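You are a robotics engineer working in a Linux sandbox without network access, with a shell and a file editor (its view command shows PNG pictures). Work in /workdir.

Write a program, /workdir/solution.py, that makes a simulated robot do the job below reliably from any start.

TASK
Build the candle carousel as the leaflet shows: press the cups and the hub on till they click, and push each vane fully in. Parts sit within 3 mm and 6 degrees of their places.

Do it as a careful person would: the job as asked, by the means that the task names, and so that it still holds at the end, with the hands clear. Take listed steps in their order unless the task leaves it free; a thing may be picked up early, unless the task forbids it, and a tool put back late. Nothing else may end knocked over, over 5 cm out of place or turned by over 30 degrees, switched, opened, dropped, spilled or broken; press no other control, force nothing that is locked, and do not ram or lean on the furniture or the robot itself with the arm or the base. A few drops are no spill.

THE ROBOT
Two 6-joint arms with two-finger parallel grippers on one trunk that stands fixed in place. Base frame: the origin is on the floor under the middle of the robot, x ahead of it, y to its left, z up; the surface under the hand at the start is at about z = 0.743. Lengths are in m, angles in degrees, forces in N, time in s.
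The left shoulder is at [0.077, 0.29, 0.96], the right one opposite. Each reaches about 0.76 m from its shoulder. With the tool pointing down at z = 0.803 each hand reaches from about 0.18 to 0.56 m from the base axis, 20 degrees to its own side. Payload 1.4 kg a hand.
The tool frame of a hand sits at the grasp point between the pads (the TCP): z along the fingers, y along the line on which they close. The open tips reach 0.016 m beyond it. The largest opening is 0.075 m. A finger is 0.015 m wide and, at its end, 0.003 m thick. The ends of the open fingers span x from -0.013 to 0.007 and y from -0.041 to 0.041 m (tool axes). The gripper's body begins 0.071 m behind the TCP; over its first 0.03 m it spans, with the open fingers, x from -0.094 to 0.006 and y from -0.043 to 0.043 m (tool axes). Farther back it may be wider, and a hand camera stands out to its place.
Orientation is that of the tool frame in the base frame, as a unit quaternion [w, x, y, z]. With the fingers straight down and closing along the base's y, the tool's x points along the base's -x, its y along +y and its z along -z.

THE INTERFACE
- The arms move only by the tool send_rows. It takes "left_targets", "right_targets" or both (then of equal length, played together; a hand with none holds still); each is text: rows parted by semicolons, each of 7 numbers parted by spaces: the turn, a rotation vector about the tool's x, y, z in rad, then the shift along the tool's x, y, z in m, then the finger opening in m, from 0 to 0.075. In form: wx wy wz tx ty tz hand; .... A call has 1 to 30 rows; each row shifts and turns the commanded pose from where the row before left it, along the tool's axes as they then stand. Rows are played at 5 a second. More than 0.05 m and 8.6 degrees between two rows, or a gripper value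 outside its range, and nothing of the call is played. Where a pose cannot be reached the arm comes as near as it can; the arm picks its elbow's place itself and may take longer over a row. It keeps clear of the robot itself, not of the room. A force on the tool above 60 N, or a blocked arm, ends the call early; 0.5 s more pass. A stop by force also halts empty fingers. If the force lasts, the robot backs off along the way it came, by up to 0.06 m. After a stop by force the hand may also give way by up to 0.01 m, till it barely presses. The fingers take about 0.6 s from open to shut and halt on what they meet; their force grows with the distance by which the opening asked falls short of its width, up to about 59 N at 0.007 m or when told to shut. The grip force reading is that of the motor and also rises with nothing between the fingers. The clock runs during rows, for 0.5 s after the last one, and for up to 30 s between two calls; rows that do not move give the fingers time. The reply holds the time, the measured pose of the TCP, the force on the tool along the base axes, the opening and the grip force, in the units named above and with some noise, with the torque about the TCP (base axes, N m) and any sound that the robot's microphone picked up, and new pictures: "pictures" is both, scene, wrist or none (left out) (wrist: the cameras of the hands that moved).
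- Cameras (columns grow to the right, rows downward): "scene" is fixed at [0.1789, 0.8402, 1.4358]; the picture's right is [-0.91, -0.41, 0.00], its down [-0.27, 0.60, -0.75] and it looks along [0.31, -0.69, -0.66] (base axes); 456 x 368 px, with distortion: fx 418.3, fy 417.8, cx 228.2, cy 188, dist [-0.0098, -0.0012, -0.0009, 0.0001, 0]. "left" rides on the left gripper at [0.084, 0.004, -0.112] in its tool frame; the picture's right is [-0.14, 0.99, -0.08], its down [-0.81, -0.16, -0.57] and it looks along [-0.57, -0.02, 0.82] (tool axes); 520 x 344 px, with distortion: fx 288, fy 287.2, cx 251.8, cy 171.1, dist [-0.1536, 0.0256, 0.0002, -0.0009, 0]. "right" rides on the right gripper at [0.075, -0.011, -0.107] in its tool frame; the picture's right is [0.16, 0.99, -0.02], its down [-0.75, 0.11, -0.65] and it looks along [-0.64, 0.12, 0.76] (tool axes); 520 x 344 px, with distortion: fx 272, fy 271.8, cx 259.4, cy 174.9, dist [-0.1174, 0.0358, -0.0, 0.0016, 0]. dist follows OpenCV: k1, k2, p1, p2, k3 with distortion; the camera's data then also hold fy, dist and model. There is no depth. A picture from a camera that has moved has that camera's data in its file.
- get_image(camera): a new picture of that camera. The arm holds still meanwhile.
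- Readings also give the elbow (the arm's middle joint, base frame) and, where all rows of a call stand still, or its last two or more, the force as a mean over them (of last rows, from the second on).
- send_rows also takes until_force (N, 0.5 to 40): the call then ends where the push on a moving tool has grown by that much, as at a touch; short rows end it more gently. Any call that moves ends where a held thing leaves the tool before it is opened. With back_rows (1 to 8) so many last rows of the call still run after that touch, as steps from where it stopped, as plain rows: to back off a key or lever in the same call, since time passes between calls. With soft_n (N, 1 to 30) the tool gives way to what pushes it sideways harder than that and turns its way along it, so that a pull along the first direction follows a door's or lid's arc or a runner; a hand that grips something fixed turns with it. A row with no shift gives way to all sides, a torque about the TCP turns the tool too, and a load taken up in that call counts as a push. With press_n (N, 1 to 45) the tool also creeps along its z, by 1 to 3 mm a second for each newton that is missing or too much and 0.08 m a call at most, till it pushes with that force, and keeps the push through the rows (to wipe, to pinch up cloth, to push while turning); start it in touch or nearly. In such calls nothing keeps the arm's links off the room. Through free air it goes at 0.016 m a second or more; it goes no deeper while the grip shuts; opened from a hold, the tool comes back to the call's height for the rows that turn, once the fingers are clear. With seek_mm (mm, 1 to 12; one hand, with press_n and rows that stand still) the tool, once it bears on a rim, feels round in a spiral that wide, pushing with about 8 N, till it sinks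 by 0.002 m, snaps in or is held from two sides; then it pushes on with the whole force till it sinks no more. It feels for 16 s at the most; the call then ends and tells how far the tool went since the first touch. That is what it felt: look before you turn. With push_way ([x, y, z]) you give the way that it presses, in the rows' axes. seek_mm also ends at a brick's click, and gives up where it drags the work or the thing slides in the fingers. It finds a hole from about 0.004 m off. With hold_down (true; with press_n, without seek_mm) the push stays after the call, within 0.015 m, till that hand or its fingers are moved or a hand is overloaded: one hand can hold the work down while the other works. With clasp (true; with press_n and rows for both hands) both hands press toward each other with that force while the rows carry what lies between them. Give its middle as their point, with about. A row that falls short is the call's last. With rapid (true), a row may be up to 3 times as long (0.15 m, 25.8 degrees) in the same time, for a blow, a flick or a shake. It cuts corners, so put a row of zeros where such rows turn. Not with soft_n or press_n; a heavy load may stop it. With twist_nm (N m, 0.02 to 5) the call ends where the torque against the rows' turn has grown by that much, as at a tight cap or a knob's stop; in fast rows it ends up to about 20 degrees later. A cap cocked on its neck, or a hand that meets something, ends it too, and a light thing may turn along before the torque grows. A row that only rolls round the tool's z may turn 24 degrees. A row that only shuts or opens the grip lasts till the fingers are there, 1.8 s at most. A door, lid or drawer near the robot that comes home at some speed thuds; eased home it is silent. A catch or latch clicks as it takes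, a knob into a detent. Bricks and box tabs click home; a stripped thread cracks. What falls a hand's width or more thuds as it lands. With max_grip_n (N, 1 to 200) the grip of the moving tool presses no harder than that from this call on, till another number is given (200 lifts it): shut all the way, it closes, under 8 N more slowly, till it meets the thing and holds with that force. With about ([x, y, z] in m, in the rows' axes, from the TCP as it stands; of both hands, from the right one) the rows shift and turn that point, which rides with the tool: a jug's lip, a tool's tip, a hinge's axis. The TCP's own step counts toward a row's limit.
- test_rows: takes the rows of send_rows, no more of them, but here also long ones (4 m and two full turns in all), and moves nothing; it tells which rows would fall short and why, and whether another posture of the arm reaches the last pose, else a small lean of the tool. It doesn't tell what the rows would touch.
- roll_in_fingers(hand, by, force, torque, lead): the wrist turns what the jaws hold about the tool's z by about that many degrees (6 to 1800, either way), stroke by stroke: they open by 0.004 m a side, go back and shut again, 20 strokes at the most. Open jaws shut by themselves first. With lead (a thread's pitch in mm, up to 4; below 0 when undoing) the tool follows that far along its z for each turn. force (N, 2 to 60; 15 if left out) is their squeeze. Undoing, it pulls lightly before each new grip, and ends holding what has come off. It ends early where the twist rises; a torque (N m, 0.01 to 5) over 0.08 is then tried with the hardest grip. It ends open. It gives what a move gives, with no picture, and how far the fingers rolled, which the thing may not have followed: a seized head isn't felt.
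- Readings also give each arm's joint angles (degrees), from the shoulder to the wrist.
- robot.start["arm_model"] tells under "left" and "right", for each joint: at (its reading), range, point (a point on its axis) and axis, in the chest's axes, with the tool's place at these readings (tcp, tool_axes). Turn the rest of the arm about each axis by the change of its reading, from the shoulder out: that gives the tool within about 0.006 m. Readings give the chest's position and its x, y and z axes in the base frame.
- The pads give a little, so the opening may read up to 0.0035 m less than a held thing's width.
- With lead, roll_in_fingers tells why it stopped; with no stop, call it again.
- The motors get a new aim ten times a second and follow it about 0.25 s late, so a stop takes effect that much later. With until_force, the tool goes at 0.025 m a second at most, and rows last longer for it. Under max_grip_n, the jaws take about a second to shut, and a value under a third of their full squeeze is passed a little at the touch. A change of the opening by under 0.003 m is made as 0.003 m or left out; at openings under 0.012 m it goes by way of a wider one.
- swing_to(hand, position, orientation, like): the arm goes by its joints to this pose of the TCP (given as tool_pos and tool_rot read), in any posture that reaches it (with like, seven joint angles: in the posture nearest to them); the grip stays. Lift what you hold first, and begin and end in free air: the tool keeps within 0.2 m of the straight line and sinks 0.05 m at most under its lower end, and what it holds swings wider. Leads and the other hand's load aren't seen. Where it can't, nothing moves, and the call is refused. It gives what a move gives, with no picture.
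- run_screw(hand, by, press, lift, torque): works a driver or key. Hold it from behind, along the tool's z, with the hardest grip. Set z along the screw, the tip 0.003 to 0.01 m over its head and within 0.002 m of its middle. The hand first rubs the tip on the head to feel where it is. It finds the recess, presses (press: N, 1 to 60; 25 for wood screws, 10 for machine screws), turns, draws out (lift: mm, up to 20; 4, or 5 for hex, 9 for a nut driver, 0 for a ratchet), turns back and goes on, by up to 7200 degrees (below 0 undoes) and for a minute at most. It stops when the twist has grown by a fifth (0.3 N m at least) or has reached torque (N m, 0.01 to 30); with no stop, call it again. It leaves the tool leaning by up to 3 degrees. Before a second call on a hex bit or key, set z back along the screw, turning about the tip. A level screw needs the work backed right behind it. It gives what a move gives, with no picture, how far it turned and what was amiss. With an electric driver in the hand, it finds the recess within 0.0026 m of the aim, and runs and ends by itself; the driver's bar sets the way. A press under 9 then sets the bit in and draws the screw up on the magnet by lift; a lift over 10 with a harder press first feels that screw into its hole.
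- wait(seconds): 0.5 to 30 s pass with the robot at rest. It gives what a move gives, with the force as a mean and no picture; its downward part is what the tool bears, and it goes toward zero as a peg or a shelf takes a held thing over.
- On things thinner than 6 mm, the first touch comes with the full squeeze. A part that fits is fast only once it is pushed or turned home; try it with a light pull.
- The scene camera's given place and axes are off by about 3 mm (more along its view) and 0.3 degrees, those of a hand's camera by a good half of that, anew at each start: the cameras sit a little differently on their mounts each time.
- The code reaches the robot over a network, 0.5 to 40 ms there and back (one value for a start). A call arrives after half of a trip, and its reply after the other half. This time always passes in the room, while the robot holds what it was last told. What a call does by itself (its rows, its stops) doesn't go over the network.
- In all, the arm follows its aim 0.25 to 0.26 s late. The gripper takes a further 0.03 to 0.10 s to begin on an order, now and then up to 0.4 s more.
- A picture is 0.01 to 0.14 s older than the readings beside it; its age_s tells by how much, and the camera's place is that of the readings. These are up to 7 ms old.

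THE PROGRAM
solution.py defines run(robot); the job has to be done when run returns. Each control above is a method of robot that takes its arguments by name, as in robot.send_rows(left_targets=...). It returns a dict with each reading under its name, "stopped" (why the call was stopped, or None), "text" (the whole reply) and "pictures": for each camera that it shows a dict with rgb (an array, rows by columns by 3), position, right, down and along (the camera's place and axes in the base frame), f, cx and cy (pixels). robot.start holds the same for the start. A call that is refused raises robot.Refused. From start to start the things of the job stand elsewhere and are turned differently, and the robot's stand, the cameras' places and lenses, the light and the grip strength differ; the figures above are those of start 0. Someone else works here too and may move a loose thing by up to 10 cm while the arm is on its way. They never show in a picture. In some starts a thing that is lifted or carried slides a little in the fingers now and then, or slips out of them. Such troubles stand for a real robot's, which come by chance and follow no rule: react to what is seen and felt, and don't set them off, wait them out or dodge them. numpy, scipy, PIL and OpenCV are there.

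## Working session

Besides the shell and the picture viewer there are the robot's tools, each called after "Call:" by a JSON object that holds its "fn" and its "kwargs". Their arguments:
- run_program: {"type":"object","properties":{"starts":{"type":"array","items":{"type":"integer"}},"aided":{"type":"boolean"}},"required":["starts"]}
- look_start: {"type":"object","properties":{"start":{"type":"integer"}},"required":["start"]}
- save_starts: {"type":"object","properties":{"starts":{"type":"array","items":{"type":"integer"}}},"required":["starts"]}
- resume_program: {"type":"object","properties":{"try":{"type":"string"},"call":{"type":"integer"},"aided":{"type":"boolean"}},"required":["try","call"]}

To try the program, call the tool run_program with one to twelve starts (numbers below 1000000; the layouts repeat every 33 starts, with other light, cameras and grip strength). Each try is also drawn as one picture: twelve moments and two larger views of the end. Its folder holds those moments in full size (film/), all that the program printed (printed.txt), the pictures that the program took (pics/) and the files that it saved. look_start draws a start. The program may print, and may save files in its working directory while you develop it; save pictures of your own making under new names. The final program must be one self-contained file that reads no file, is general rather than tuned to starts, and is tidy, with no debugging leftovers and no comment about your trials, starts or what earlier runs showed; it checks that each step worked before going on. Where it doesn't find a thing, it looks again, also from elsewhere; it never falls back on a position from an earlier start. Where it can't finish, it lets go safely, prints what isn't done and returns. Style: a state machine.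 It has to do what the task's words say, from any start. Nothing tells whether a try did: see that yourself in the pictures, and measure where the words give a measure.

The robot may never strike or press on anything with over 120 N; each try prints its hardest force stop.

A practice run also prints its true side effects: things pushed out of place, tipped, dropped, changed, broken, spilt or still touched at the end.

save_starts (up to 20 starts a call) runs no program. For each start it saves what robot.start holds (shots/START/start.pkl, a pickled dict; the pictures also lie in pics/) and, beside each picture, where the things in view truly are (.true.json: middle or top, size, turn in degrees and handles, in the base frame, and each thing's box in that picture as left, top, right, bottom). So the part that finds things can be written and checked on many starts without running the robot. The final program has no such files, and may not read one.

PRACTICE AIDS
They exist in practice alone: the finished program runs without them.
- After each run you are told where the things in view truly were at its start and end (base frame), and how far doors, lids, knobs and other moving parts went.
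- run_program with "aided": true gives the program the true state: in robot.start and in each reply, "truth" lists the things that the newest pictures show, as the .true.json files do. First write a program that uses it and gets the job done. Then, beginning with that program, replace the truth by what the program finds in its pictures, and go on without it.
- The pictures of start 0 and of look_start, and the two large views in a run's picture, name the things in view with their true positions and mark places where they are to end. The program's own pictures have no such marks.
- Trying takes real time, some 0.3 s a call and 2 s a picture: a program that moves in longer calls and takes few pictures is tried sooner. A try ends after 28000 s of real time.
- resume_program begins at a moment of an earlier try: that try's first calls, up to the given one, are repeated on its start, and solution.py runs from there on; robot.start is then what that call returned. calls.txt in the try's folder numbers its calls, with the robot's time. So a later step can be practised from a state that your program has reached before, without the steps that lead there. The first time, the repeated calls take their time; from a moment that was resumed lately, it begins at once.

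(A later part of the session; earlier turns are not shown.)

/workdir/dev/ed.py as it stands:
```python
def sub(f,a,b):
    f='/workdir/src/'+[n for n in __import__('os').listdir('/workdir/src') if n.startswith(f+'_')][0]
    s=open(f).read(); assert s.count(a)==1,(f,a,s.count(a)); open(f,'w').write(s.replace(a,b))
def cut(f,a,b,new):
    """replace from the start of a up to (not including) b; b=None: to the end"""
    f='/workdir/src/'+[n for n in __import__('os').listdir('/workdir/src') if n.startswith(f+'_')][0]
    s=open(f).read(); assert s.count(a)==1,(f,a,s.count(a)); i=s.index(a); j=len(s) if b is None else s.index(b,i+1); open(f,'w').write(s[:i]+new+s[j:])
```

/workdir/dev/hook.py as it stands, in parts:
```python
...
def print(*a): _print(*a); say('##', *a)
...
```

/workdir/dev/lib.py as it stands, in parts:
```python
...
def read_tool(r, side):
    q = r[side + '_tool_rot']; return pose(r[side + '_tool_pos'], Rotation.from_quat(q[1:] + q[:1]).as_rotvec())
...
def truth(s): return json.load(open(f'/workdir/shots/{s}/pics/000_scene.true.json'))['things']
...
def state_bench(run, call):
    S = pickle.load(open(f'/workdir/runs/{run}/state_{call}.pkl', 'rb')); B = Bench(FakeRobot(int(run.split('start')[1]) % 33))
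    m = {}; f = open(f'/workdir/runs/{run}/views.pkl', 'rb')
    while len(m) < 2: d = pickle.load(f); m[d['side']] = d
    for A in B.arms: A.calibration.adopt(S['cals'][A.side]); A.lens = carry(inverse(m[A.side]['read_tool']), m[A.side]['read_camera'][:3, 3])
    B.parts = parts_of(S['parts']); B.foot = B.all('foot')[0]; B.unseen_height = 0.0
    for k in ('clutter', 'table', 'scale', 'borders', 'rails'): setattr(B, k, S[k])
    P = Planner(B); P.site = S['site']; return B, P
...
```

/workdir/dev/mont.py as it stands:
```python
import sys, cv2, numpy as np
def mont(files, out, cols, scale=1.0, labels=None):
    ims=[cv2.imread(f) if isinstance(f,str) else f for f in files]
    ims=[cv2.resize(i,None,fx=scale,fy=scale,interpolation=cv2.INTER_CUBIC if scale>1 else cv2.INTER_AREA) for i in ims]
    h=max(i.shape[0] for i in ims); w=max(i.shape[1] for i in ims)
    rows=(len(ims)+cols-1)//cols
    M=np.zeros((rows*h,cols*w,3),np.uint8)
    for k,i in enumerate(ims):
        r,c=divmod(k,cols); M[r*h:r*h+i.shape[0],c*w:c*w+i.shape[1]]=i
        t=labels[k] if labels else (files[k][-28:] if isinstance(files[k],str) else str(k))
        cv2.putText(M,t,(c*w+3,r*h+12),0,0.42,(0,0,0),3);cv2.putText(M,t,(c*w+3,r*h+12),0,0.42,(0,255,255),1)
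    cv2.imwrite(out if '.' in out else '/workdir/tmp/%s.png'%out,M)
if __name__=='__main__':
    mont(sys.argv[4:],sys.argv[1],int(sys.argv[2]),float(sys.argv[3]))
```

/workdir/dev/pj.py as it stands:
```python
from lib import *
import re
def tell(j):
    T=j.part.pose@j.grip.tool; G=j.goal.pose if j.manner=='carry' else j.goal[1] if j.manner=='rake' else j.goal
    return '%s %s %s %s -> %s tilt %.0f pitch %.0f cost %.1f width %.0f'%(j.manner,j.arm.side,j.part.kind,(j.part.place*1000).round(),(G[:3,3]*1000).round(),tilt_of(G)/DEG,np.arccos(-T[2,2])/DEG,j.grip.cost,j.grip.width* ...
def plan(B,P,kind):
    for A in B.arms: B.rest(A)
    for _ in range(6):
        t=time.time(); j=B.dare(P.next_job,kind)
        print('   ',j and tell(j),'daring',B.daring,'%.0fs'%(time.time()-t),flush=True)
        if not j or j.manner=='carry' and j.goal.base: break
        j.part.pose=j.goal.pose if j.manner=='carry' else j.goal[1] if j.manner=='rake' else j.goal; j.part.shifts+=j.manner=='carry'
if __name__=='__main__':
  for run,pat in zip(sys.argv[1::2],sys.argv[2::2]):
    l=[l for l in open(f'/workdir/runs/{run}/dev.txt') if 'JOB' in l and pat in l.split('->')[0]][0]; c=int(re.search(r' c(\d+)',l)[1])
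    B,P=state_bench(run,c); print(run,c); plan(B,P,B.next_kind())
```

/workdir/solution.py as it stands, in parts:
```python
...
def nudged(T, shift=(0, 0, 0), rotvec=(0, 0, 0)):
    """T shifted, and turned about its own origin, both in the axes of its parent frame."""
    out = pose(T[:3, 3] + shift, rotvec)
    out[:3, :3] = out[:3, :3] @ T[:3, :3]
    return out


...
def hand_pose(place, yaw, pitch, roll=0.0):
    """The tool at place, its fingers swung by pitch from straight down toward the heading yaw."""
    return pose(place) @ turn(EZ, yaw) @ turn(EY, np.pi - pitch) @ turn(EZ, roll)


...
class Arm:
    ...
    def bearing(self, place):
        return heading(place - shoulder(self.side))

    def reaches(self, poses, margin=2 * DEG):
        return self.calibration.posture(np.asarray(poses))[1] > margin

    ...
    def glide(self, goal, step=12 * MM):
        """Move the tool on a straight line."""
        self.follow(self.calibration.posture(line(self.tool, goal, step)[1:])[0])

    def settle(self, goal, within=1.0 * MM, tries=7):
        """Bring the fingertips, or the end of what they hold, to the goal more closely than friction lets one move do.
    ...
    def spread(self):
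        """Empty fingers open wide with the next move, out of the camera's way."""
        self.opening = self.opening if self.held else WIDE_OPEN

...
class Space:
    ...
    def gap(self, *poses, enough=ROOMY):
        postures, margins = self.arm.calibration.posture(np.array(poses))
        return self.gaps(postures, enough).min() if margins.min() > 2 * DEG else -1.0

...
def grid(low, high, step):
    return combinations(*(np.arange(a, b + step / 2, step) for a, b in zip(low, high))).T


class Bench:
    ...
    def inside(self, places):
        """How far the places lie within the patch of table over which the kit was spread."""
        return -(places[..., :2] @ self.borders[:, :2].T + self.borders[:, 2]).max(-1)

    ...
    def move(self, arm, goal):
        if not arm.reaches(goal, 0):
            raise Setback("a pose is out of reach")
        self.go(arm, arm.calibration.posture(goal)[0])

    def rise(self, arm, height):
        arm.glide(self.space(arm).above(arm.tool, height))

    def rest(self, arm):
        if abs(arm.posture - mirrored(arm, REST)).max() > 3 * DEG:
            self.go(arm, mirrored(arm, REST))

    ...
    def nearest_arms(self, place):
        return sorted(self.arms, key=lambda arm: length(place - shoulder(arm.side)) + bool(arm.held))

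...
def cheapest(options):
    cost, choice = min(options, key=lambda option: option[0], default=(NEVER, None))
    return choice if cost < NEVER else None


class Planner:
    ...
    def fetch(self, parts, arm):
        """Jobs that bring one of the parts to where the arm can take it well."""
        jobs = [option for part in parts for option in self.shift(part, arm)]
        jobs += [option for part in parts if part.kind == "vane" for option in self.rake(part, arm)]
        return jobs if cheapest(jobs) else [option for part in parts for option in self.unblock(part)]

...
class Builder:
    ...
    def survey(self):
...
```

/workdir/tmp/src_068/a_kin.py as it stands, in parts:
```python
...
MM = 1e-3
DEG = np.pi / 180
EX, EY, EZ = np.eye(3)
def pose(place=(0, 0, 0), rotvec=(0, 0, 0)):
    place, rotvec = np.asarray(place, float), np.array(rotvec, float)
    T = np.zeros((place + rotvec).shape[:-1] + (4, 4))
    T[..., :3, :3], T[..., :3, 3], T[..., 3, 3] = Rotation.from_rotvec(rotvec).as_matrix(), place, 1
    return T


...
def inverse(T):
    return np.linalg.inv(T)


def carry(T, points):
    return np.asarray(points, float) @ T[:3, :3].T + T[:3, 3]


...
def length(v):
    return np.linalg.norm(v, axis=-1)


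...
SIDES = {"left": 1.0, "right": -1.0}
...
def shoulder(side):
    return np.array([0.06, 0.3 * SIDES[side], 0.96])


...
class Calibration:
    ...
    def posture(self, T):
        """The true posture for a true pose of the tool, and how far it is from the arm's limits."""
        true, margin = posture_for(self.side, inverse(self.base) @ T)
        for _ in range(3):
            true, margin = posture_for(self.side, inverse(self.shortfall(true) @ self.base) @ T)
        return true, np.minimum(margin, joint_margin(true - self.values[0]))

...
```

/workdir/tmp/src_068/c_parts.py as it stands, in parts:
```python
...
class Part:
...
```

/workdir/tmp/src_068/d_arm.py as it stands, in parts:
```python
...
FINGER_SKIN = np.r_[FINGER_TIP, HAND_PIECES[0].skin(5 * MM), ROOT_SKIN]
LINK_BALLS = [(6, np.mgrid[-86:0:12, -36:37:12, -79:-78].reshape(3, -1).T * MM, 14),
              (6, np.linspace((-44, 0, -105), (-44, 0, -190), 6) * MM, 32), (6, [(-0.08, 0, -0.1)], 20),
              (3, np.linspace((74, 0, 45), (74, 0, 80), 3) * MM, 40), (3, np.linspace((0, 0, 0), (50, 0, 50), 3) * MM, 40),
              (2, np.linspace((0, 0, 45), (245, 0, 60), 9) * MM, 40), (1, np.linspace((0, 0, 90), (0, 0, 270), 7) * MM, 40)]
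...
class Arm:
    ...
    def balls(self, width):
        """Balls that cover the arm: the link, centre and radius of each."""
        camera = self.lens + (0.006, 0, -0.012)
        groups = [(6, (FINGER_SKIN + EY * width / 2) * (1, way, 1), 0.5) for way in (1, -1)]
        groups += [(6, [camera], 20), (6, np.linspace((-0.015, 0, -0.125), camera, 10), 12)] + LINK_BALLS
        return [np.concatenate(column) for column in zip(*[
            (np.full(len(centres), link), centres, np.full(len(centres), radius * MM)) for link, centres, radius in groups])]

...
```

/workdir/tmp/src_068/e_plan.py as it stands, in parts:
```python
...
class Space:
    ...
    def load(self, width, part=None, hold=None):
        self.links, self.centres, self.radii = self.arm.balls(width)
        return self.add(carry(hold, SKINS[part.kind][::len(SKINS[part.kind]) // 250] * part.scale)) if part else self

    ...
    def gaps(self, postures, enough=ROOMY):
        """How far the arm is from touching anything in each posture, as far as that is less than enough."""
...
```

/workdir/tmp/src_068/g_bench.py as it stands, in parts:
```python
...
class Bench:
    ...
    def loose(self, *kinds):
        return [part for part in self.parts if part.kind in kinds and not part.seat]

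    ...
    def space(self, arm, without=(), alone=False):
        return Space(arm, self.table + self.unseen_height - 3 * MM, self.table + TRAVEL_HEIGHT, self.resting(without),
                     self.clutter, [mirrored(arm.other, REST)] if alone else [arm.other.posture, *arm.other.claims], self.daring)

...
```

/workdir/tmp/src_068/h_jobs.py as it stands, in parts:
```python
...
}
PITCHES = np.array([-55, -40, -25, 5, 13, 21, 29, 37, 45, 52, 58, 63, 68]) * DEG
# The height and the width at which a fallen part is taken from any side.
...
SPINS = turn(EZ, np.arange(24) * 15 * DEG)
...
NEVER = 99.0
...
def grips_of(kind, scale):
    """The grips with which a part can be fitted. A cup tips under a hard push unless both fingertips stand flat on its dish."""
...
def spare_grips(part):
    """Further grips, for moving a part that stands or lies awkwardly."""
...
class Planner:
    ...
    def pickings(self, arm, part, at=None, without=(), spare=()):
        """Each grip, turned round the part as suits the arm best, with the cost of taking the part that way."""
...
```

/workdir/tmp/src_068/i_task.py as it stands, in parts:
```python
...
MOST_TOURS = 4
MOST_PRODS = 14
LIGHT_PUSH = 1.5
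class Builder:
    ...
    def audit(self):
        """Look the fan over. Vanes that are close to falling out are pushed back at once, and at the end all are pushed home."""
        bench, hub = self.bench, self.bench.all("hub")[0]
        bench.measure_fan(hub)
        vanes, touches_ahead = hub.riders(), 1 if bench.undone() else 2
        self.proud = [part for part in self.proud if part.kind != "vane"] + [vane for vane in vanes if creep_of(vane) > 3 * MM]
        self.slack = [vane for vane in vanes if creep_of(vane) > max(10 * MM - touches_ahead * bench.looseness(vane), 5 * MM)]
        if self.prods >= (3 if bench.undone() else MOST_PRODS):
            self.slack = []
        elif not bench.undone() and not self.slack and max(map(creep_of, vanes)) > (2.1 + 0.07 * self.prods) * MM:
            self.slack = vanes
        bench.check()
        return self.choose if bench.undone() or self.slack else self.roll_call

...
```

```bash
cd /workdir/dev; sed -n 499,512p ../runs/068_start212/dev.txt; cat > t1.py <<'EOF'
from pj import *
import os
c=sorted(int(f[6:-4]) for f in os.listdir('/workdir/runs/068_start212') if f.startswith('state'))
print(c)
B,P=state_bench('068_start212',c[-6])
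f=B.loose('fir')[0]; print(f.place, B.table, B.scale)
for A in B.arms:
    print(A.side, (A.calibration.values[0]/DEG), A.calibration.make_up*1000)
    sp=B.space(A,[f],True)
    for i,g in enumerate(grips_of('fir',f.scale)):
        T=f.pose@SPINS@g.tool; q,m=A.calibration.posture(T); n=m.argmax()
        m2=A.calibration.posture(pose(20*MM*EZ)@T[n])[1]
        if m[n]>-25*DEG: print(i//13,PITCHES[i%13]/DEG,'margin %.1f %.1f'%(m[n]/DEG,m2/DEG),q[n]/DEG,'gap %.1f'%(sp.load(g.opening).gaps(q[n:n+1],0.02)[0]*1000))
EOF
OMP_NUM_THREADS=1 timeout 300 python3 t1.py
```

```text
      fit measure [187, 188] spindle 0.90 [ 0.4  0.  -0.5] [0.  0.  0.3] fir 0.77 [0.2 0.3 1.1] [-0.2  0.2  0.1]
    seen rel [-0.4  0.5  1.6] [-0.2  0.2 -0.2]
## A fir is fitted.
  inspect t1001 c821 
## Setback in 'choose': no way to fit a fir
  recover t1035 c824 
  search t1069 c845 parts 20
## Setback in 'choose': no way to fit a fir
  recover t1101 c847 
  search t1125 c867 parts 20
## Setback in 'choose': no way to fit a fir
  recover t1156 c869 
  search t1179 c889 parts 20
## Setback in 'choose': no way to fit a fir
[88, 117, 146, 175, 233, 288, 345, 410, 460, 520, 571, 619, 680, 699, 752, 771, 821, 845, 867, 889, 911, 933, 955, 977, 999, 1021, 1043]
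[ 0.76 -0.06  0.75] 0.7525710808866175 1.0011477918007503
left [-0.27  0.15 -0.31 -0.37  1.33  0.42] [ 1.71 -3.03 -0.32]
0 68.0 margin -20.7 -19.9 [-25.89  96.46 -76.24   2.86  -5.43   1.76] gap -27.0
1 68.0 margin -21.0 -20.5 [-25.89  94.85 -76.24   4.47  -5.42   1.76] gap -12.6
2 68.0 margin -20.6 -20.4 [-25.89  93.46 -76.24   5.86  -5.43   1.76] gap -0.1
right [ 0.39 -0.28  0.26  0.75 -1.1  -0.55] [ 9.02  2.   -0.77]
0 52.0 margin -20.4 -20.7 [ 19.97  90.77 -76.24  24.75  -5.08   4.39] gap 9.4
0 58.00000000000001 margin -11.0 -10.9 [ 20.13  92.78 -76.24  16.74  -5.65   3.93] gap -6.5
0 63.0 margin -4.2 -3.7 [ 20.27  94.72 -76.24   9.79  -6.08   3.48] gap -20.6
0 68.0 margin 5.5 6.7 [ 20.5   84.26 -50.37 -10.63  -6.58   3.03] gap -34.9
1 52.0 margin -21.4 -21.9 [ 19.94  89.18 -76.24  26.34  -5.06   4.37] gap 19.8
1 58.00000000000001 margin -11.7 -11.9 [ 20.11  91.12 -76.24  18.4   -5.62   3.91] gap 8.5
1 63.0 margin -4.7 -4.5 [ 20.24  93.01 -76.24  11.5   -6.06   3.47] gap -5.3
1 68.0 margin 5.2 5.9 [ 20.47  82.84 -51.1   -8.48  -6.55   3.02] gap -19.4
2 52.0 margin -21.7 -22.4 [ 19.93  87.79 -76.24  27.73  -5.05   4.37] gap 20.0
2 58.00000000000001 margin -11.8 -12.2 [ 20.1   89.68 -76.24  19.84  -5.62   3.91] gap 20.0
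2 63.0 margin -4.6 -4.7 [ 20.23  91.53 -76.24  12.98  -6.05   3.47] gap 8.0
2 68.0 margin 5.7 6.1 [ 20.47  80.76 -49.98  -7.52  -6.55   3.02] gap -5.9
```

```bash
cd /workdir/dev; cat x8.py; sed -n 80,140p lib.py; python3 - <<'EOF'
import pickle,glob,numpy as np
from lib import *
for s in range(0,35):
    try: S=pickle.load(open(f'/workdir/shots/{s}/start.pkl','rb'))
    except: continue
    if s<8: print(s,[ (carry(inverse(read_tool(S,k)),S['pictures'][k]['position'])*1000).round() for k in SIDES])
EOF
```

```text
def run(robot):
    b = Builder(robot); u = b.bench.undone
    b.bench.undone = lambda: {k: v for k, v in u().items() if k == 'cup'}
    b.audit = b.finish; b.run()
            try: s.meta.append(pickle.load(f))
            except EOFError: break
        s.files = sorted((f for f in glob.glob(s.dir + '/pics/*.png') if 'scene' not in f), key=lambda p: int(p.split('/')[-1].split('_')[0]))
        st = sorted(glob.glob(s.dir + '/state_*.pkl'), key=lambda p: int(p.split('_')[-1][:-4])); s.S = pickle.load(open(st[0], 'rb')) if st else None
        s.cals = {k: Calibration(k) for k in SIDES}
        if st:
            for k in SIDES: s.cals[k].adopt(s.S['cals'][k])
        s.cache = {}
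    def __len__(s): return len(s.meta)
    def __getitem__(s, i):
        if isinstance(i, slice): return [s[k] for k in range(*i.indices(len(s)))]
        if i not in s.cache:
            v = View.__new__(View); v.__dict__.update(s.meta[i]); v.calibration = s.cals[v.side]
            v.rgb = cv2.imdecode(v.png, 1) if hasattr(v, 'png') else cv2.imread(s.files[i + len(s.files) - len(s.meta)])[..., ::-1].copy()
            v.colour = np.sqrt(cv2.GaussianBlur(v.rgb.astype(np.float32) ** 2, (0, 0), 0.7))
            if i < 28: v.locate()
            v.free = v._beside_hand(); s.cache[i] = v
        return s.cache[i]
    def parts(s, i): return parts_of(s.meta[i]['parts'])
def parts_of(snap):
    P = [Part(*p[:3]) for p in snap]
    for p, q in zip(P, snap):
        if q[3]: p.seat = P[q[3][0]].seats[q[3][1]]; p.seat.part = p
    return P
class OtherHand:
    def __init__(s, views): s.views = views
    def hides(s, points, eye):
        v = min(s.views, key=lambda v: length(v.eye - eye)); return hand_hides(*v.other, points, eye)
def crop(v, P, half, parts=(), others=(), size=380, camera=None):
    if camera is not None: v = copy.copy(v); v.camera = camera
    c = v.project(P); h = half * MM / length(v.eye - P) * v.focal[0]; z = size / 2 / h
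    im = cv2.warpAffine(v.rgb[..., ::-1], np.array([[z, 0, size / 2 - z * c[0]], [0, z, size / 2 - z * c[1]]]), (size, size), flags=cv2.INTER_CUBIC)
    for p in parts:
        for q in (outline_of(p, v, [*parts, *others], 2)[1] - c) * z + size / 2: cv2.circle(im, tuple(np.round(q * 16).astype(int)), 14, (255, 255, 0), -1, cv2.LINE_AA, 4)
    return im[::-1, ::-1].copy()
def fit_views(*a, **k):
    """fit, also giving the views with their adjusted cameras"""
    made = []; old = copy.copy
    def spy(x): y = old(x); made.append(y); return y
    copy.copy = spy
    try: return fit(*a, **k), made
    finally: copy.copy = old
def state_bench(run, call):
    S = pickle.load(open(f'/workdir/runs/{run}/state_{call}.pkl', 'rb')); B = Bench(FakeRobot(int(run.split('start')[1]) % 33))
    m = {}; f = open(f'/workdir/runs/{run}/views.pkl', 'rb')
    while len(m) < 2: d = pickle.load(f); m[d['side']] = d
    for A in B.arms: A.calibration.adopt(S['cals'][A.side]); A.lens = carry(inverse(m[A.side]['read_tool']), m[A.side]['read_camera'][:3, 3])
    B.parts = parts_of(S['parts']); B.foot = B.all('foot')[0]; B.unseen_height = 0.0
    for k in ('clutter', 'table', 'scale', 'borders', 'rails'): setattr(B, k, S[k])
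    P = Planner(B); P.site = S['site']; return B, P
def top(B,out='a',S=900):
    im=np.full((int(.75*S),int(1.4*S),3),255,np.uint8); px=lambda p:np.c_[(.7-p[:,1])*S,(.85-p[:,0])*S].astype(int)
    for q in px(B.clutter): cv2.circle(im,tuple(q),1,(150,150,150),-1)
    for p in sorted(B.parts,key=lambda p:p.place[2]):
        for q in px(p.skin()[::3]): cv2.circle(im,tuple(q),1,(0,0,255) if not p.seat and p.kind!='foot' else {'foot':(60,60,90),'candle':(0,0,150),'fir':(0,130,0)}.get(p.kind,(60,170,220)),-1)
    for s in SIDES:
        for r in (.525,.6): cv2.circle(im,tuple(px(shoulder(s)[None])[0]),int(r*S),(255,0,0))
    g=grid((.1,-.7),(.85,.7),.004)
    for q in px(g[abs(B.inside(g))<.002]): cv2.circle(im,tuple(q),1,(0,160,0),-1)
    return im
0 [array([  84.,    4., -113.]), array([  75.,  -11., -107.])]
1 [array([  79.,    3., -107.]), array([  79.,   -4., -112.])]
2 [array([  85.,    3., -107.]), array([  80.,   -6., -110.])]
3 [array([  84.,    2., -107.]), array([  80.,  -11., -107.])]
4 [array([  79.,    9., -110.]), array([  80.,   -5., -112.])]
5 [array([  79.,    9., -111.]), array([  82.,  -11., -106.])]
6 [array([  87.,    9., -111.]), array([  77.,   -7., -107.])]
7 [array([  79.,   13., -107.]), array([  81.,   -4., -110.])]
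```

```bash
cd /workdir && cat > dev/x11.py <<'EOF'

def run(robot):
    b = NOW['B'] = Builder(robot); b.survey(); B = b.bench
    for A in B.arms:
        B.rest(A.other); A.spread(); cam = A.lens + (0.006, 0, -0.012)
        for pitch in (55, 70):
            sp = B.space(A); sp.floor -= 0.05; best = None
            for p in grid((0.45, -0.5), (0.75, 0.5), 0.02):
                T = hand_pose((*p, 0), A.bearing(np.array([*p, 0])), pitch * DEG); T = nudged(T, (B.table + 0.02 - carry(T, cam)[2]) * EZ)
                if A.reaches(T, 6 * DEG) and B.inside(carry(T, cam)) > 0.03:
                    g = sp.gap(T, nudged(T, -0.015 * EZ), enough=0.04)
                    if not best or g > best[0]: best = g, T
            T = best[1]; B.move(A, nudged(T, 0.04 * EZ)); A.settle(nudged(T, 0.008 * EZ)); out = []
            for h in np.arange(8, -19, -2):
                A.glide(nudged(T, h * MM * EZ), 1.1 * MM); out.append('%.1f' % ((carry(A.tool, cam)[2] - B.table - 0.02) * 1000))
            print(A.side, pitch, A.lens * 1000, 'gap %.0f' % (best[0] * 1000), *out)
            B.rise(A, 0.08)
    for A in B.arms: B.rest(A)
EOF
cat src/*.py dev/hook.py dev/x11.py > solution.py
```

```text
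(no output)
```

Call:
{"fn": "run_program", "kwargs": {"starts": [212,0,6], "aided": true}}

```text
start 212: the program ran to its end; ended at 247 s after 169 calls; force stops 0; side effects: none; picture: runs/069_start212/film.png
truly, at the start (base frame, m): carousel foot middle [0.604, -0.062, 0.786], turned -77.0 degrees; carousel spindle middle [0.691, -0.323, 0.852], turned -147.0 degrees; little fir middle [0.759, -0.059, 0.78], turned -105.0 degrees; little fir middle [0.616, -0.21, 0.78], turned -113.0 degrees; little fir middle [0.434, 0.397, 0.78], turned -129.0 degrees; red candle middle [0.398, 0.35, 0.783], turned 94.0 degrees; red candle middle [0.523, -0.27, 0.783], turned -116.0 degrees; red candle middle [0.485, 0.434, 0.783], turned -20.0 degrees; red candle middle [0.501, -0.238, 0.783], turned 39.0 degrees; fan vane middle [0.512, 0.335, 0.765], turned -87.0 degrees; fan vane middle [0.579, 0.339, 0.765], turned -87.0 degrees; fan vane middle [0.646, 0.343, 0.765], turned -87.0 degrees; fan vane middle [0.519, 0.205, 0.765], turned -87.0 degrees; fan vane middle [0.586, 0.209, 0.765], turned -87.0 degrees; fan vane middle [0.653, 0.213, 0.765], turned -87.0 degrees; candle cup middle [0.394, -0.168, 0.763], turned 135.0 degrees
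truly, at the end (base frame, m): carousel foot middle [0.604, -0.062, 0.786], turned -77.0 degrees; carousel spindle middle [0.691, -0.323, 0.852], turned -147.0 degrees; little fir middle [0.759, -0.059, 0.78], turned -105.0 degrees; little fir middle [0.616, -0.21, 0.78], turned -113.0 degrees; little fir middle [0.434, 0.397, 0.78], turned -129.0 degrees; red candle middle [0.398, 0.35, 0.783], turned 94.0 degrees; red candle middle [0.523, -0.27, 0.783], turned -116.0 degrees; red candle middle [0.485, 0.434, 0.783], turned -20.0 degrees; red candle middle [0.501, -0.238, 0.783], turned 39.0 degrees; fan vane middle [0.512, 0.335, 0.765], turned -87.0 degrees; fan vane middle [0.579, 0.339, 0.765], turned -87.0 degrees; fan vane middle [0.646, 0.343, 0.765], turned -87.0 degrees; fan vane middle [0.519, 0.205, 0.765], turned -87.0 degrees; fan vane middle [0.586, 0.209, 0.765], turned -87.0 degrees; fan vane middle [0.653, 0.213, 0.765], turned -87.0 degrees; candle cup middle [0.394, -0.168, 0.763], turned 135.0 degrees
left 55 [  81.5    9.7 -111.6] gap 11 7.4 8.1 6.5 4.3 3.1 0.8 -0.9 -2.4 -3.3 -7.0 -8.7 -10.6 -11.3 -11.8
left 70 [  81.5    9.7 -111.6] gap 26 7.9 5.1 3.8 0.4 -0.9 -3.0 -4.1 -6.3 -9.1 -9.1 -9.7 -9.8 -10.0 -10.0
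right 55 [  85.    -5.8 -108.4] gap 38 8.5 8.0 6.0 2.7 0.4 -1.9 -4.0 -5.8 -7.2 -9.1 -12.1 -12.7 -13.3 -14.1
right 70 [  85.    -5.8 -108.4] gap 38 8.0 6.9 4.8 2.8 0.6 -1.4 -5.1 -6.1 -8.0 -10.0 -12.7 -13.4 -13.5 -13.7

start 0: the program ran to its end; ended at 265 s after 169 calls; force stops 0; side effects: none; picture: runs/069_start0/film.png
truly, at the start (base frame, m): carousel foot middle [0.483, 0.079, 0.778], turned -70.0 degrees; carousel spindle middle [0.631, -0.128, 0.84], turned -159.0 degrees; little fir middle [0.321, 0.012, 0.772], turned 152.0 degrees; little fir middle [0.368, -0.139, 0.772], turned -95.0 degrees; little fir middle [0.44, -0.233, 0.772], turned -125.0 degrees; red candle middle [0.299, 0.369, 0.775], turned 165.0 degrees; red candle middle [0.667, 0.072, 0.775], turned 104.0 degrees; red candle middle [0.298, 0.474, 0.775], turned -37.0 degrees; red candle middle [0.322, -0.092, 0.775], turned 118.0 degrees; fan vane middle [0.433, 0.466, 0.758], turned -91.0 degrees; fan vane middle [0.499, 0.465, 0.758], turned -91.0 degrees; fan vane middle [0.565, 0.464, 0.758], turned -91.0 degrees; fan vane middle [0.43, 0.332, 0.758], turned -91.0 degrees; fan vane middle [0.497, 0.331, 0.758], turned -91.0 degrees; fan vane middle [0.563, 0.33, 0.758], turned -91.0 degrees; candle cup middle [0.3, 0.134, 0.756], turned 66.0 degrees
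truly, at the end (base frame, m): carousel foot middle [0.483, 0.079, 0.778], turned -70.0 degrees; carousel spindle middle [0.631, -0.128, 0.84], turned -159.0 degrees; little fir middle [0.321, 0.012, 0.772], turned 152.0 degrees; little fir middle [0.368, -0.139, 0.772], turned -95.0 degrees; little fir middle [0.44, -0.233, 0.772], turned -125.0 degrees; red candle middle [0.299, 0.369, 0.775], turned 165.0 degrees; red candle middle [0.667, 0.072, 0.775], turned 104.0 degrees; red candle middle [0.298, 0.474, 0.775], turned -37.0 degrees; red candle middle [0.322, -0.092, 0.775], turned 118.0 degrees; fan vane middle [0.433, 0.466, 0.758], turned -91.0 degrees; fan vane middle [0.499, 0.465, 0.758], turned -91.0 degrees; fan vane middle [0.565, 0.464, 0.758], turned -91.0 degrees; fan vane middle [0.43, 0.332, 0.758], turned -91.0 degrees; fan vane middle [0.497, 0.331, 0.758], turned -91.0 degrees; fan vane middle [0.563, 0.33, 0.758], turned -91.0 degrees; candle cup middle [0.3, 0.134, 0.756], turned 66.0 degrees
left 55 [  84.3    4.  -113.1] gap 24 9.1 6.8 4.5 2.5 1.3 -1.1 -3.7 -4.9 -8.2 -9.3 -11.4 -12.4 -12.9 -13.3
left 70 [  84.3    4.  -113.1] gap 32 6.8 6.6 6.3 5.3 2.2 -0.3 -3.6 -5.2 -6.3 -8.4 -11.1 -11.7 -11.9 -12.2
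right 55 [  74.9  -11.4 -106.8] gap 23 8.6 6.1 4.0 1.5 -1.1 -3.3 -5.0 -5.1 -5.4 -5.6 -5.7 -5.9 -6.7 -7.1
right 70 [  74.9  -11.4 -106.8] gap 29 8.2 8.5 5.1 4.0 1.6 -1.6 -4.1 -4.5 -4.4 -4.3 -4.0 -4.1 -3.9 -4.2

start 6: the program ran to its end; ended at 253 s after 172 calls; force stops 0; side effects: none; picture: runs/069_start6/film.png
truly, at the start (base frame, m): carousel foot middle [0.574, -0.13, 0.777], turned -102.0 degrees; carousel spindle middle [0.715, -0.39, 0.844], turned 179.0 degrees; little fir middle [0.362, 0.156, 0.771], turned -105.0 degrees; little fir middle [0.372, -0.408, 0.771], turned -55.0 degrees; little fir middle [0.387, 0.343, 0.771], turned 80.0 degrees; red candle middle [0.529, -0.334, 0.774], turned -158.0 degrees; red candle middle [0.377, 0.206, 0.774], turned -50.0 degrees; red candle middle [0.504, -0.414, 0.774], turned 113.0 degrees; red candle middle [0.349, -0.522, 0.774], turned 63.0 degrees; fan vane middle [0.571, 0.263, 0.756], turned -104.0 degrees; fan vane middle [0.634, 0.247, 0.756], turned -104.0 degrees; fan vane middle [0.696, 0.231, 0.756], turned -104.0 degrees; fan vane middle [0.54, 0.144, 0.756], turned -104.0 degrees; fan vane middle [0.603, 0.128, 0.756], turned -104.0 degrees; fan vane middle [0.665, 0.112, 0.756], turned -104.0 degrees; candle cup middle [0.391, -0.042, 0.754], turned -62.0 degrees
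truly, at the end (base frame, m): carousel foot middle [0.574, -0.13, 0.777], turned -102.0 degrees; carousel spindle middle [0.715, -0.39, 0.844], turned 179.0 degrees; little fir middle [0.362, 0.156, 0.771], turned -105.0 degrees; little fir middle [0.372, -0.408, 0.771], turned -55.0 degrees; red candle middle [0.529, -0.334, 0.774], turned -158.0 degrees; red candle middle [0.377, 0.206, 0.774], turned -50.0 degrees; red candle middle [0.504, -0.414, 0.774], turned 113.0 degrees; red candle middle [0.349, -0.522, 0.774], turned 63.0 degrees; fan vane middle [0.571, 0.263, 0.756], turned -104.0 degrees; fan vane middle [0.634, 0.247, 0.756], turned -104.0 degrees; fan vane middle [0.54, 0.144, 0.756], turned -104.0 degrees; fan vane middle [0.603, 0.128, 0.756], turned -104.0 degrees; fan vane middle [0.665, 0.112, 0.756], turned -104.0 degrees; candle cup middle [0.391, -0.042, 0.754], turned -62.0 degrees; candle cup middle [0.353, -0.197, 0.754], turned 170.0 degrees; candle cup middle [0.417, -0.335, 0.754], turned 7.0 degrees
left 55 [  86.6    8.7 -111.2] gap 14 6.6 5.9 4.7 3.7 1.5 -2.3 -2.7 -4.2 -7.3 -9.8 -12.2 -12.8 -13.1 -14.3
left 70 [  86.6    8.7 -111.2] gap 33 6.8 6.8 4.6 3.0 2.4 0.3 -2.0 -2.8 -6.7 -7.7 -9.1 -10.4 -13.6 -13.5
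right 55 [  77.2   -6.9 -107.4] gap 26 7.9 5.9 4.4 1.3 0.3 -2.7 -4.0 -5.3 -7.1 -8.2 -8.6 -8.8 -9.4 -9.8
right 70 [  77.2   -6.9 -107.4] gap 25 8.1 7.3 6.3 3.6 0.4 -2.1 -3.8 -5.0 -7.3 -7.6 -8.2 -8.3 -8.9 -8.9
```

```bash
cd /workdir && for s in 228 224; do echo == $s; awk '/A vane is fitted/{n++} n>=6' runs/068_start$s/dev.txt | grep "true vanes\|PRODS\|JOB\|##" | cut -c1-130; done
```

```text
== 228
## A vane is fitted.
      true vanes t2725  -147:1.4 -86:6.6 -27:9.7 34:6.8 93:8.0 153:9.1
choose t2758 c1992 PRODS l94+r-86 l154+r-26
      true vanes t2805  -147:2.9 -88:2.6 -28:1.4 33:7.3 93:2.9 152:1.7
choose t2836 c2043 PRODS l33
      true vanes t2856 hub -148:3.6 -88:4.0 -28:3.7 32:1.9 92:4.4 152:3.1
choose t2888 c2072 PRODS l33+r-147 l93+r-87 l153+r-27
      true vanes t2962  -150:2.8 -90:2.4 -30:2.1 30:3.3 90:2.9 150:1.6
choose t2994 c2140 PRODS l30+r-150 l90+r-90 l150+r-30
      true vanes t3067  -152:3.8 -92:3.9 -32:2.5 28:2.9 88:3.6 148:2.2
choose t3099 c2206 PRODS l28+r-152 l88+r-92 l148+r-32
      true vanes t3169  -154:2.8 -94:3.1 -33:2.3 26:2.9 87:2.6 146:2.3
choose t3204 c2272 PRODS l27+r-153 l87+r-93 l147+r-33
      true vanes t3278  -155:3.1 -96:2.9 -35:2.5 25:2.3 85:3.1 145:2.2
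choose t3315 c2340 PRODS l25+r-155 l145+r-35 l85+r-95
      true vanes t3389  -156:3.0 -96:2.8 -36:4.0 24:2.5 84:2.3 144:4.6
choose t3424 c2405 PRODS l25+r-155 l85+r-95 l145+r-35
      true vanes t3500  -158:3.3 -99:3.6 -38:2.9 22:3.0 82:4.3 142:2.1
choose t3532 c2474 PRODS l22+r-158 l142+r-38 l82+r-98
      true vanes t3614  -159:2.8 -100:2.5 -39:4.0 21:3.7 80:1.8 141:2.9
choose t3648 c2544 PRODS l21+r-159 l81+r-99 l141+r-39
      true vanes t3721  -161:3.5 -102:2.8 -41:1.9 18:3.3 79:4.3 138:2.3
choose t3756 c2611 PRODS l19+r-161 l139+r-41 l79+r-101
      true vanes t3832  -164:2.9 -104:2.2 -44:4.1 16:2.9 76:2.2 136:4.1
choose t3867 c2675 PRODS l16+r-164 l76+r-104 l136+r-44
      true vanes t3942  -165:2.7 -105:3.3 -45:2.3 15:3.3 75:3.0 135:1.7
## The carousel is built.
== 224
## A vane is fitted.
      true vanes t2795  -169:7.8 -109:3.6 -49:7.7 11:4.1 71:6.5 131:2.3
choose t2825 c2112 PRODS r-49
      true vanes t2841  -169:7.0 -109:4.3 -49:2.2 11:4.7 71:6.8 131:2.8
choose t2874 c2140 PRODS l-169
      true vanes t2895  -169:1.6 -109:4.9 -49:4.3 11:5.3 71:7.5 131:4.9
choose t2922 c2168 PRODS l71+r-109 l11+r-169 l131+r-49
      true vanes t3002  -174:2.9 -113:2.5 -54:2.5 6:2.9 67:2.5 126:7.5
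choose t3031 c2234 PRODS l126
      true vanes t3051  -175:3.4 -115:3.2 -55:4.4 5:4.3 66:3.1 125:3.1
choose t3077 c2262 PRODS r-54
      true vanes t3091  -175:4.6 -115:4.6 -55:2.9 5:5.0 65:3.4 125:4.0
choose t3122 c2291 PRODS l65+r-115 l-175+r5 l125+r-55
      true vanes t3204  -177:3.1 -117:2.2 -57:2.6 3:2.1 63:2.2 123:2.6
choose t3234 c2358 PRODS l63+r-117 l-177+r3 l123+r-57
      true vanes t3314  -121:2.8 -61:2.7 -1:3.0 59:2.8 119:2.7 179:3.0
choose t3347 c2423 PRODS l59+r-121 l179+r-1 l119+r-61
      true vanes t3430  -124:2.6 -64:2.9 -4:2.1 56:2.0 117:2.3 176:2.2
choose t3462 c2491 PRODS l56+r-124 l176+r-4 l116+r-64
      true vanes t3543  -128:2.2 -68:2.4 -7:2.6 52:2.2 112:2.4 173:2.6
choose t3572 c2556 PRODS l52+r-128 l172+r-8 l112+r-68
      true vanes t3654  -129:3.1 -69:2.4 -9:2.1 51:1.6 111:2.2 171:1.7
## The carousel is built.
```

```bash
cd /workdir/dev && cat > ks.py <<'EOF'
from lib import *
import os
for r in sorted(sum((glob.glob(f'/workdir/runs/{n}_*') for n in sys.argv[1:]),[])):
    s=int(r.split('start')[1]); T=truth(s%33); st=glob.glob(r+'/state_*.pkl')
    if not st: continue
    k=pickle.load(open(st[0],'rb'))['scale']; z={t['name']:np.array(t['size'])*1000 for t in T}
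    L=[l.split() for l in open(r+'/dev.txt') if 'true vanes' in l]; vals=[[float(x.split(':')[1]) for x in l if ':' in x] for l in L]
    kt=z['carousel foot'][:2].mean()/224
    if vals: d=65.6*(k-kt); print(r[-12:],s%33,'k %.4f true %.4f %.4f'%(k,kt,z['carousel spindle'][2]/205),z['fan vane'],'min',np.sort(sum(vals[3:],[9]*3))[:3]+d,'end',np.round(np.array(vals[-1])+d,1))
EOF
OMP_NUM_THREADS=1 python3 ks.py 066 067 068; ls ../runs/068_start228/film
```

```text
066_start132 0 k 0.9476 true 0.9509 0.9512 [95. 42.  4.] min [0.09 0.19 0.29] end [0.3 1.  1.6 0.9 0.4 0.2]
066_start133 1 k 0.9990 true 1.0045 1.0049 [100.  44.   4.] min [0.24 0.24 0.34] end [0.5 0.6 0.2 0.5 0.6 0.2]
066_start134 2 k 0.9691 true 0.9777 0.9756 [98. 43.  4.] min [0.54 0.74 0.74] end [0.5 0.9 0.7 1.9 0.9 0.7]
066_start135 3 k 1.0464 true 1.0491 1.0488 [105.  46.   4.] min [0.12 0.12 0.12] end [0.8 1.4 1.1 0.6 0.1 0.3]
067_start127 28 k 1.0672 true 1.0714 1.0732 [107.  47.   4.] min [0.02 0.02 0.92] end [1.  0.  0.9 0.9 1.  1.1]
067_start129 30 k 1.0267 true 1.0357 1.0341 [104.  46.   4.] min [0.41 0.51 0.61] end [1.6 2.5 1.6 1.4 2.4 0.7]
067_start130 31 k 0.9465 true 0.9554 0.9561 [96. 42.  4.] min [-0.08  0.12  0.22] end [2.  1.7 0.8 0.1 1.4 0.5]
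067_start136 4 k 1.0556 true 1.0625 1.0634 [106.  47.   4.] min [-0.25  0.05  0.15] end [0.7 1.2 1.2 0.5 0.9 0.3]
067_start139 7 k 0.9411 true 0.9464 0.9463 [94. 42.  4.] min [0.05 0.95 0.95] end [5.  1.2 8.7 7.6 0.1]
067_start140 8 k 0.9728 true 0.9821 0.9805 [98. 43.  4.] min [-0.61 -0.11  0.09] end [ 0.5  0.5  1.1  0.9  0.9 -0.1]
067_start141 9 k 0.9465 true 0.9509 0.9512 [95. 42.  4.] min [0.51 0.51 0.61] end [1.4 1.3 0.9 0.5 1.  0.6]
067_start142 10 k 1.0066 true 1.0089 1.0098 [101.  44.   4.] min [0.15 0.25 0.25] end [0.3 0.2 0.5 0.4 2.4 0.4]
067_start143 11 k 0.9783 true 0.9866 0.9854 [98. 43.  4.] min [0.05 0.15 0.15] end [0.9 0.4 0.3 1.1 1.2 1.1]
067_start145 13 k 0.9745 true 0.9821 0.9805 [98. 43.  4.] min [-0.2 -0.1  0.3] end [ 1.   1.   1.  -0.2  0.4 -0.1]
067_start146 14 k 1.0068 true 1.0089 1.0098 [101.  44.   4.] min [0.06 0.16 0.16] end [1.  1.  0.9 0.7 0.8 0.1]
067_start185 20 k 1.0069 true 1.0134 1.0146 [101.  45.   4.] min [-0.03 -0.03  0.47] end [0.8 0.9 1.1 1.2 1.3 1.8]
068_start203 5 k 0.9277 true 0.9375 0.9366 [94. 41.  4.] min [-0.04  0.56  0.56] end [1.9 2.1 1.1 1.4 1.1 1.7]
068_start204 6 k 1.0024 true 1.0134 1.0146 [101.  45.   4.] min [-0.02  0.18  0.38] end [0.8 1.2 0.9 2.1 0.9 0.6]
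068_start205 7 k 0.9414 true 0.9464 0.9463 [94. 42.  4.] min [0.07 0.07 0.17] end [0.4 1.8 0.6 1.2 1.6 1. ]
068_start211 13 k 0.9736 true 0.9821 0.9805 [98. 43.  4.] min [-0.76 -0.26 -0.06] end [1.  0.1 0.5 0.4 0.3 1.1]
068_start218 20 k 1.0039 true 1.0134 1.0146 [101.  45.   4.] min [-0.12  0.28  0.28] end [1.5 0.3 0.9 1.5 1.3 0.9]
068_start221 23 k 0.9976 true 1.0089 1.0098 [101.  44.   4.] min [0.26 0.36 0.36] end [1.3 0.8 0.4 0.8 1.1 1. ]
068_start223 25 k 0.9308 true 0.9375 0.9366 [94. 41.  4.] min [-0.14  0.06  0.16] end [0.2 0.5 0.7 0.2 0.5 0.7]
068_start224 26 k 1.0747 true 1.0804 1.0780 [108.  48.   4.] min [0.63 0.83 1.13] end [2.7 2.  1.7 1.2 1.8 1.3]
068_start227 29 k 1.0610 true 1.0714 1.0732 [107.  47.   4.] min [-0.08  0.12  0.12] end [0.7 1.2 0.4 1.1 1.6 1.1]
068_start228 30 k 1.0262 true 1.0357 1.0341 [104.  46.   4.] min [0.77 0.77 0.87] end [2.1 2.7 1.7 2.7 2.4 1.1]
068_start230 32 k 0.9879 true 0.9955 0.9951 [100.  44.   4.] min [-0.3 -0.1  0. ] end [1.  1.3 1.2 0.1 1.1 1. ]
00_0s.png
01_102s.png
02_292s.png
03_713s.png
04_1085s.png
05_1578s.png
06_2197s.png
07_2495s.png
08_2805s.png
09_3169s.png
10_3614s.png
11_4030s.png
```

```bash
cd /workdir/dev; cat > _e.py <<'EOF'
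from ed import *
sub('d', '''        camera = self.lens + (0.006, 0, -0.012)
        groups = [(6, (FINGER_SKIN + EY * width / 2) * (1, way, 1), 0.5) for way in (1, -1)]
        groups += [(6, [camera], 20), (6, np.linspace((-0.015, 0, -0.125), camera, 10), 12)] + LINK_BALLS
''', '''        groups = [(6, (FINGER_SKIN + EY * width / 2) * (1, way, 1), 0.5) for way in (1, -1)] + LINK_BALLS
''')
sub('d', '''              (3, np.linspace((74, 0, 45),''', '''              (6, np.array([(78.5, -6, -120), (78.5, 6, -120)]) * MM, 18), (6, np.linspace((-15, 0, -125), (78, 0, -122), 10) * MM, 12),
              (3, np.linspace((74, 0, 45),''')
sub('h', '52, 58, 63, 68])', '52, 57, 61, 64, 67, 70])')
sub('i', 'MOST_PRODS = 14', 'MOST_PRODS = 24')
sub('i', '(2.1 + 0.07 * self.prods) * MM', 'min(2.2 + 0.07 * self.prods, 2.9) * MM')
EOF
python3 _e.py; cat > t2.py <<'EOF'
from pj import *
B,P=state_bench('068_start212',821)
plan(B,P,'fir')
far={}
for s in range(33):
    for t in truth(s):
        p=np.array(t['centre']); far.setdefault(t['name'],[]).append((round(min(length((p-shoulder(k))[:2]) for k in SIDES)*1000),s))
for k,v in far.items(): print(k,sorted(v)[::-1][:6])
B.clutter=np.zeros((1,3)); A=B.arms[1]
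for kind in ('foot','cup','candle','spindle','fir','hub'):
    out={}
    for r in np.arange(.5,.8,.005):
        f=Part(kind,pose([.06+r,-.3,B.table]),1.0); B.parts=[f]
        for B.daring in (0,4.5*MM):
            for g in P.pickings(A,f,spare=spare_grips(f) if kind!='foot' else ()):
                if g.cost<NEVER: out[round(g.width*1000),B.daring>0]=round(r*1000)
    print(kind,out)
EOF
OMP_NUM_THREADS=1 timeout 550 python3 t2.py
```

```text
    carry right fir [759. -58. 754.] -> [390. 190. 753.] tilt 0 pitch 67 cost 5.3 width 17 daring 0.0 16s
    twirl left spindle [428. -84. 773.] -> [428. -84. 773.] tilt 0 pitch 29 cost 0.0 width 18 daring 0.0 11s
    twirl left spindle [428. -84. 773.] -> [428. -84. 773.] tilt 0 pitch 29 cost 0.0 width 18 daring 0.0 9s
    carry left fir [390. 190. 753.] -> [415. -43. 781.] tilt 0 pitch 45 cost 0.2 width 29 daring 0.0 1s
carousel foot [(667, 5), (644, 26), (616, 25), (594, 14), (564, 2), (563, 1)]
carousel spindle [(667, 26), (666, 12), (661, 6), (648, 2), (631, 14), (621, 10)]
little fir [(739, 14), (713, 13), (674, 15), (653, 32), (645, 18), (613, 24)]
red candle [(738, 23), (682, 17), (673, 15), (664, 29), (648, 0), (644, 4)]
fan vane [(674, 26), (663, 5), (647, 20), (644, 32), (644, 25), (641, 25)]
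candle cup [(574, 8), (524, 2), (489, 26), (421, 29), (420, 6), (401, 16)]
foot {(5, False): 740, (5, True): 740}
cup {(23, False): 730, (23, True): 740}
candle {(18, False): 750, (18, True): 750}
spindle {(18, False): 740, (18, True): 740}
fir {(29, False): 715, (24, False): 735, (17, False): 750, (29, True): 715, (24, True): 735, (17, True): 750}
hub {(22, False): 745, (22, True): 745}
```

```bash
cd /workdir && cat > dev/x13.py <<'EOF'

def run(robot):
    b = Builder(robot); B = b.bench; P = b.planner
    far = lambda: [p for p in B.loose('fir', 'candle') if min(length((p.place - shoulder(s))[:2]) for s in SIDES) > 0.7 or p.fallen]
    B.undone = lambda: {p.kind: 1 for p in far()}
    P.options = lambda kind, parts: [(1, lambda: cheapest(P.fetch(far(), B.nearest_arms(far()[0].place)[0])))]
    b.audit = b.finish; b.run()
EOF
cat src/*.py dev/hook.py dev/x13.py > solution.py
```

```text
(no output)
```

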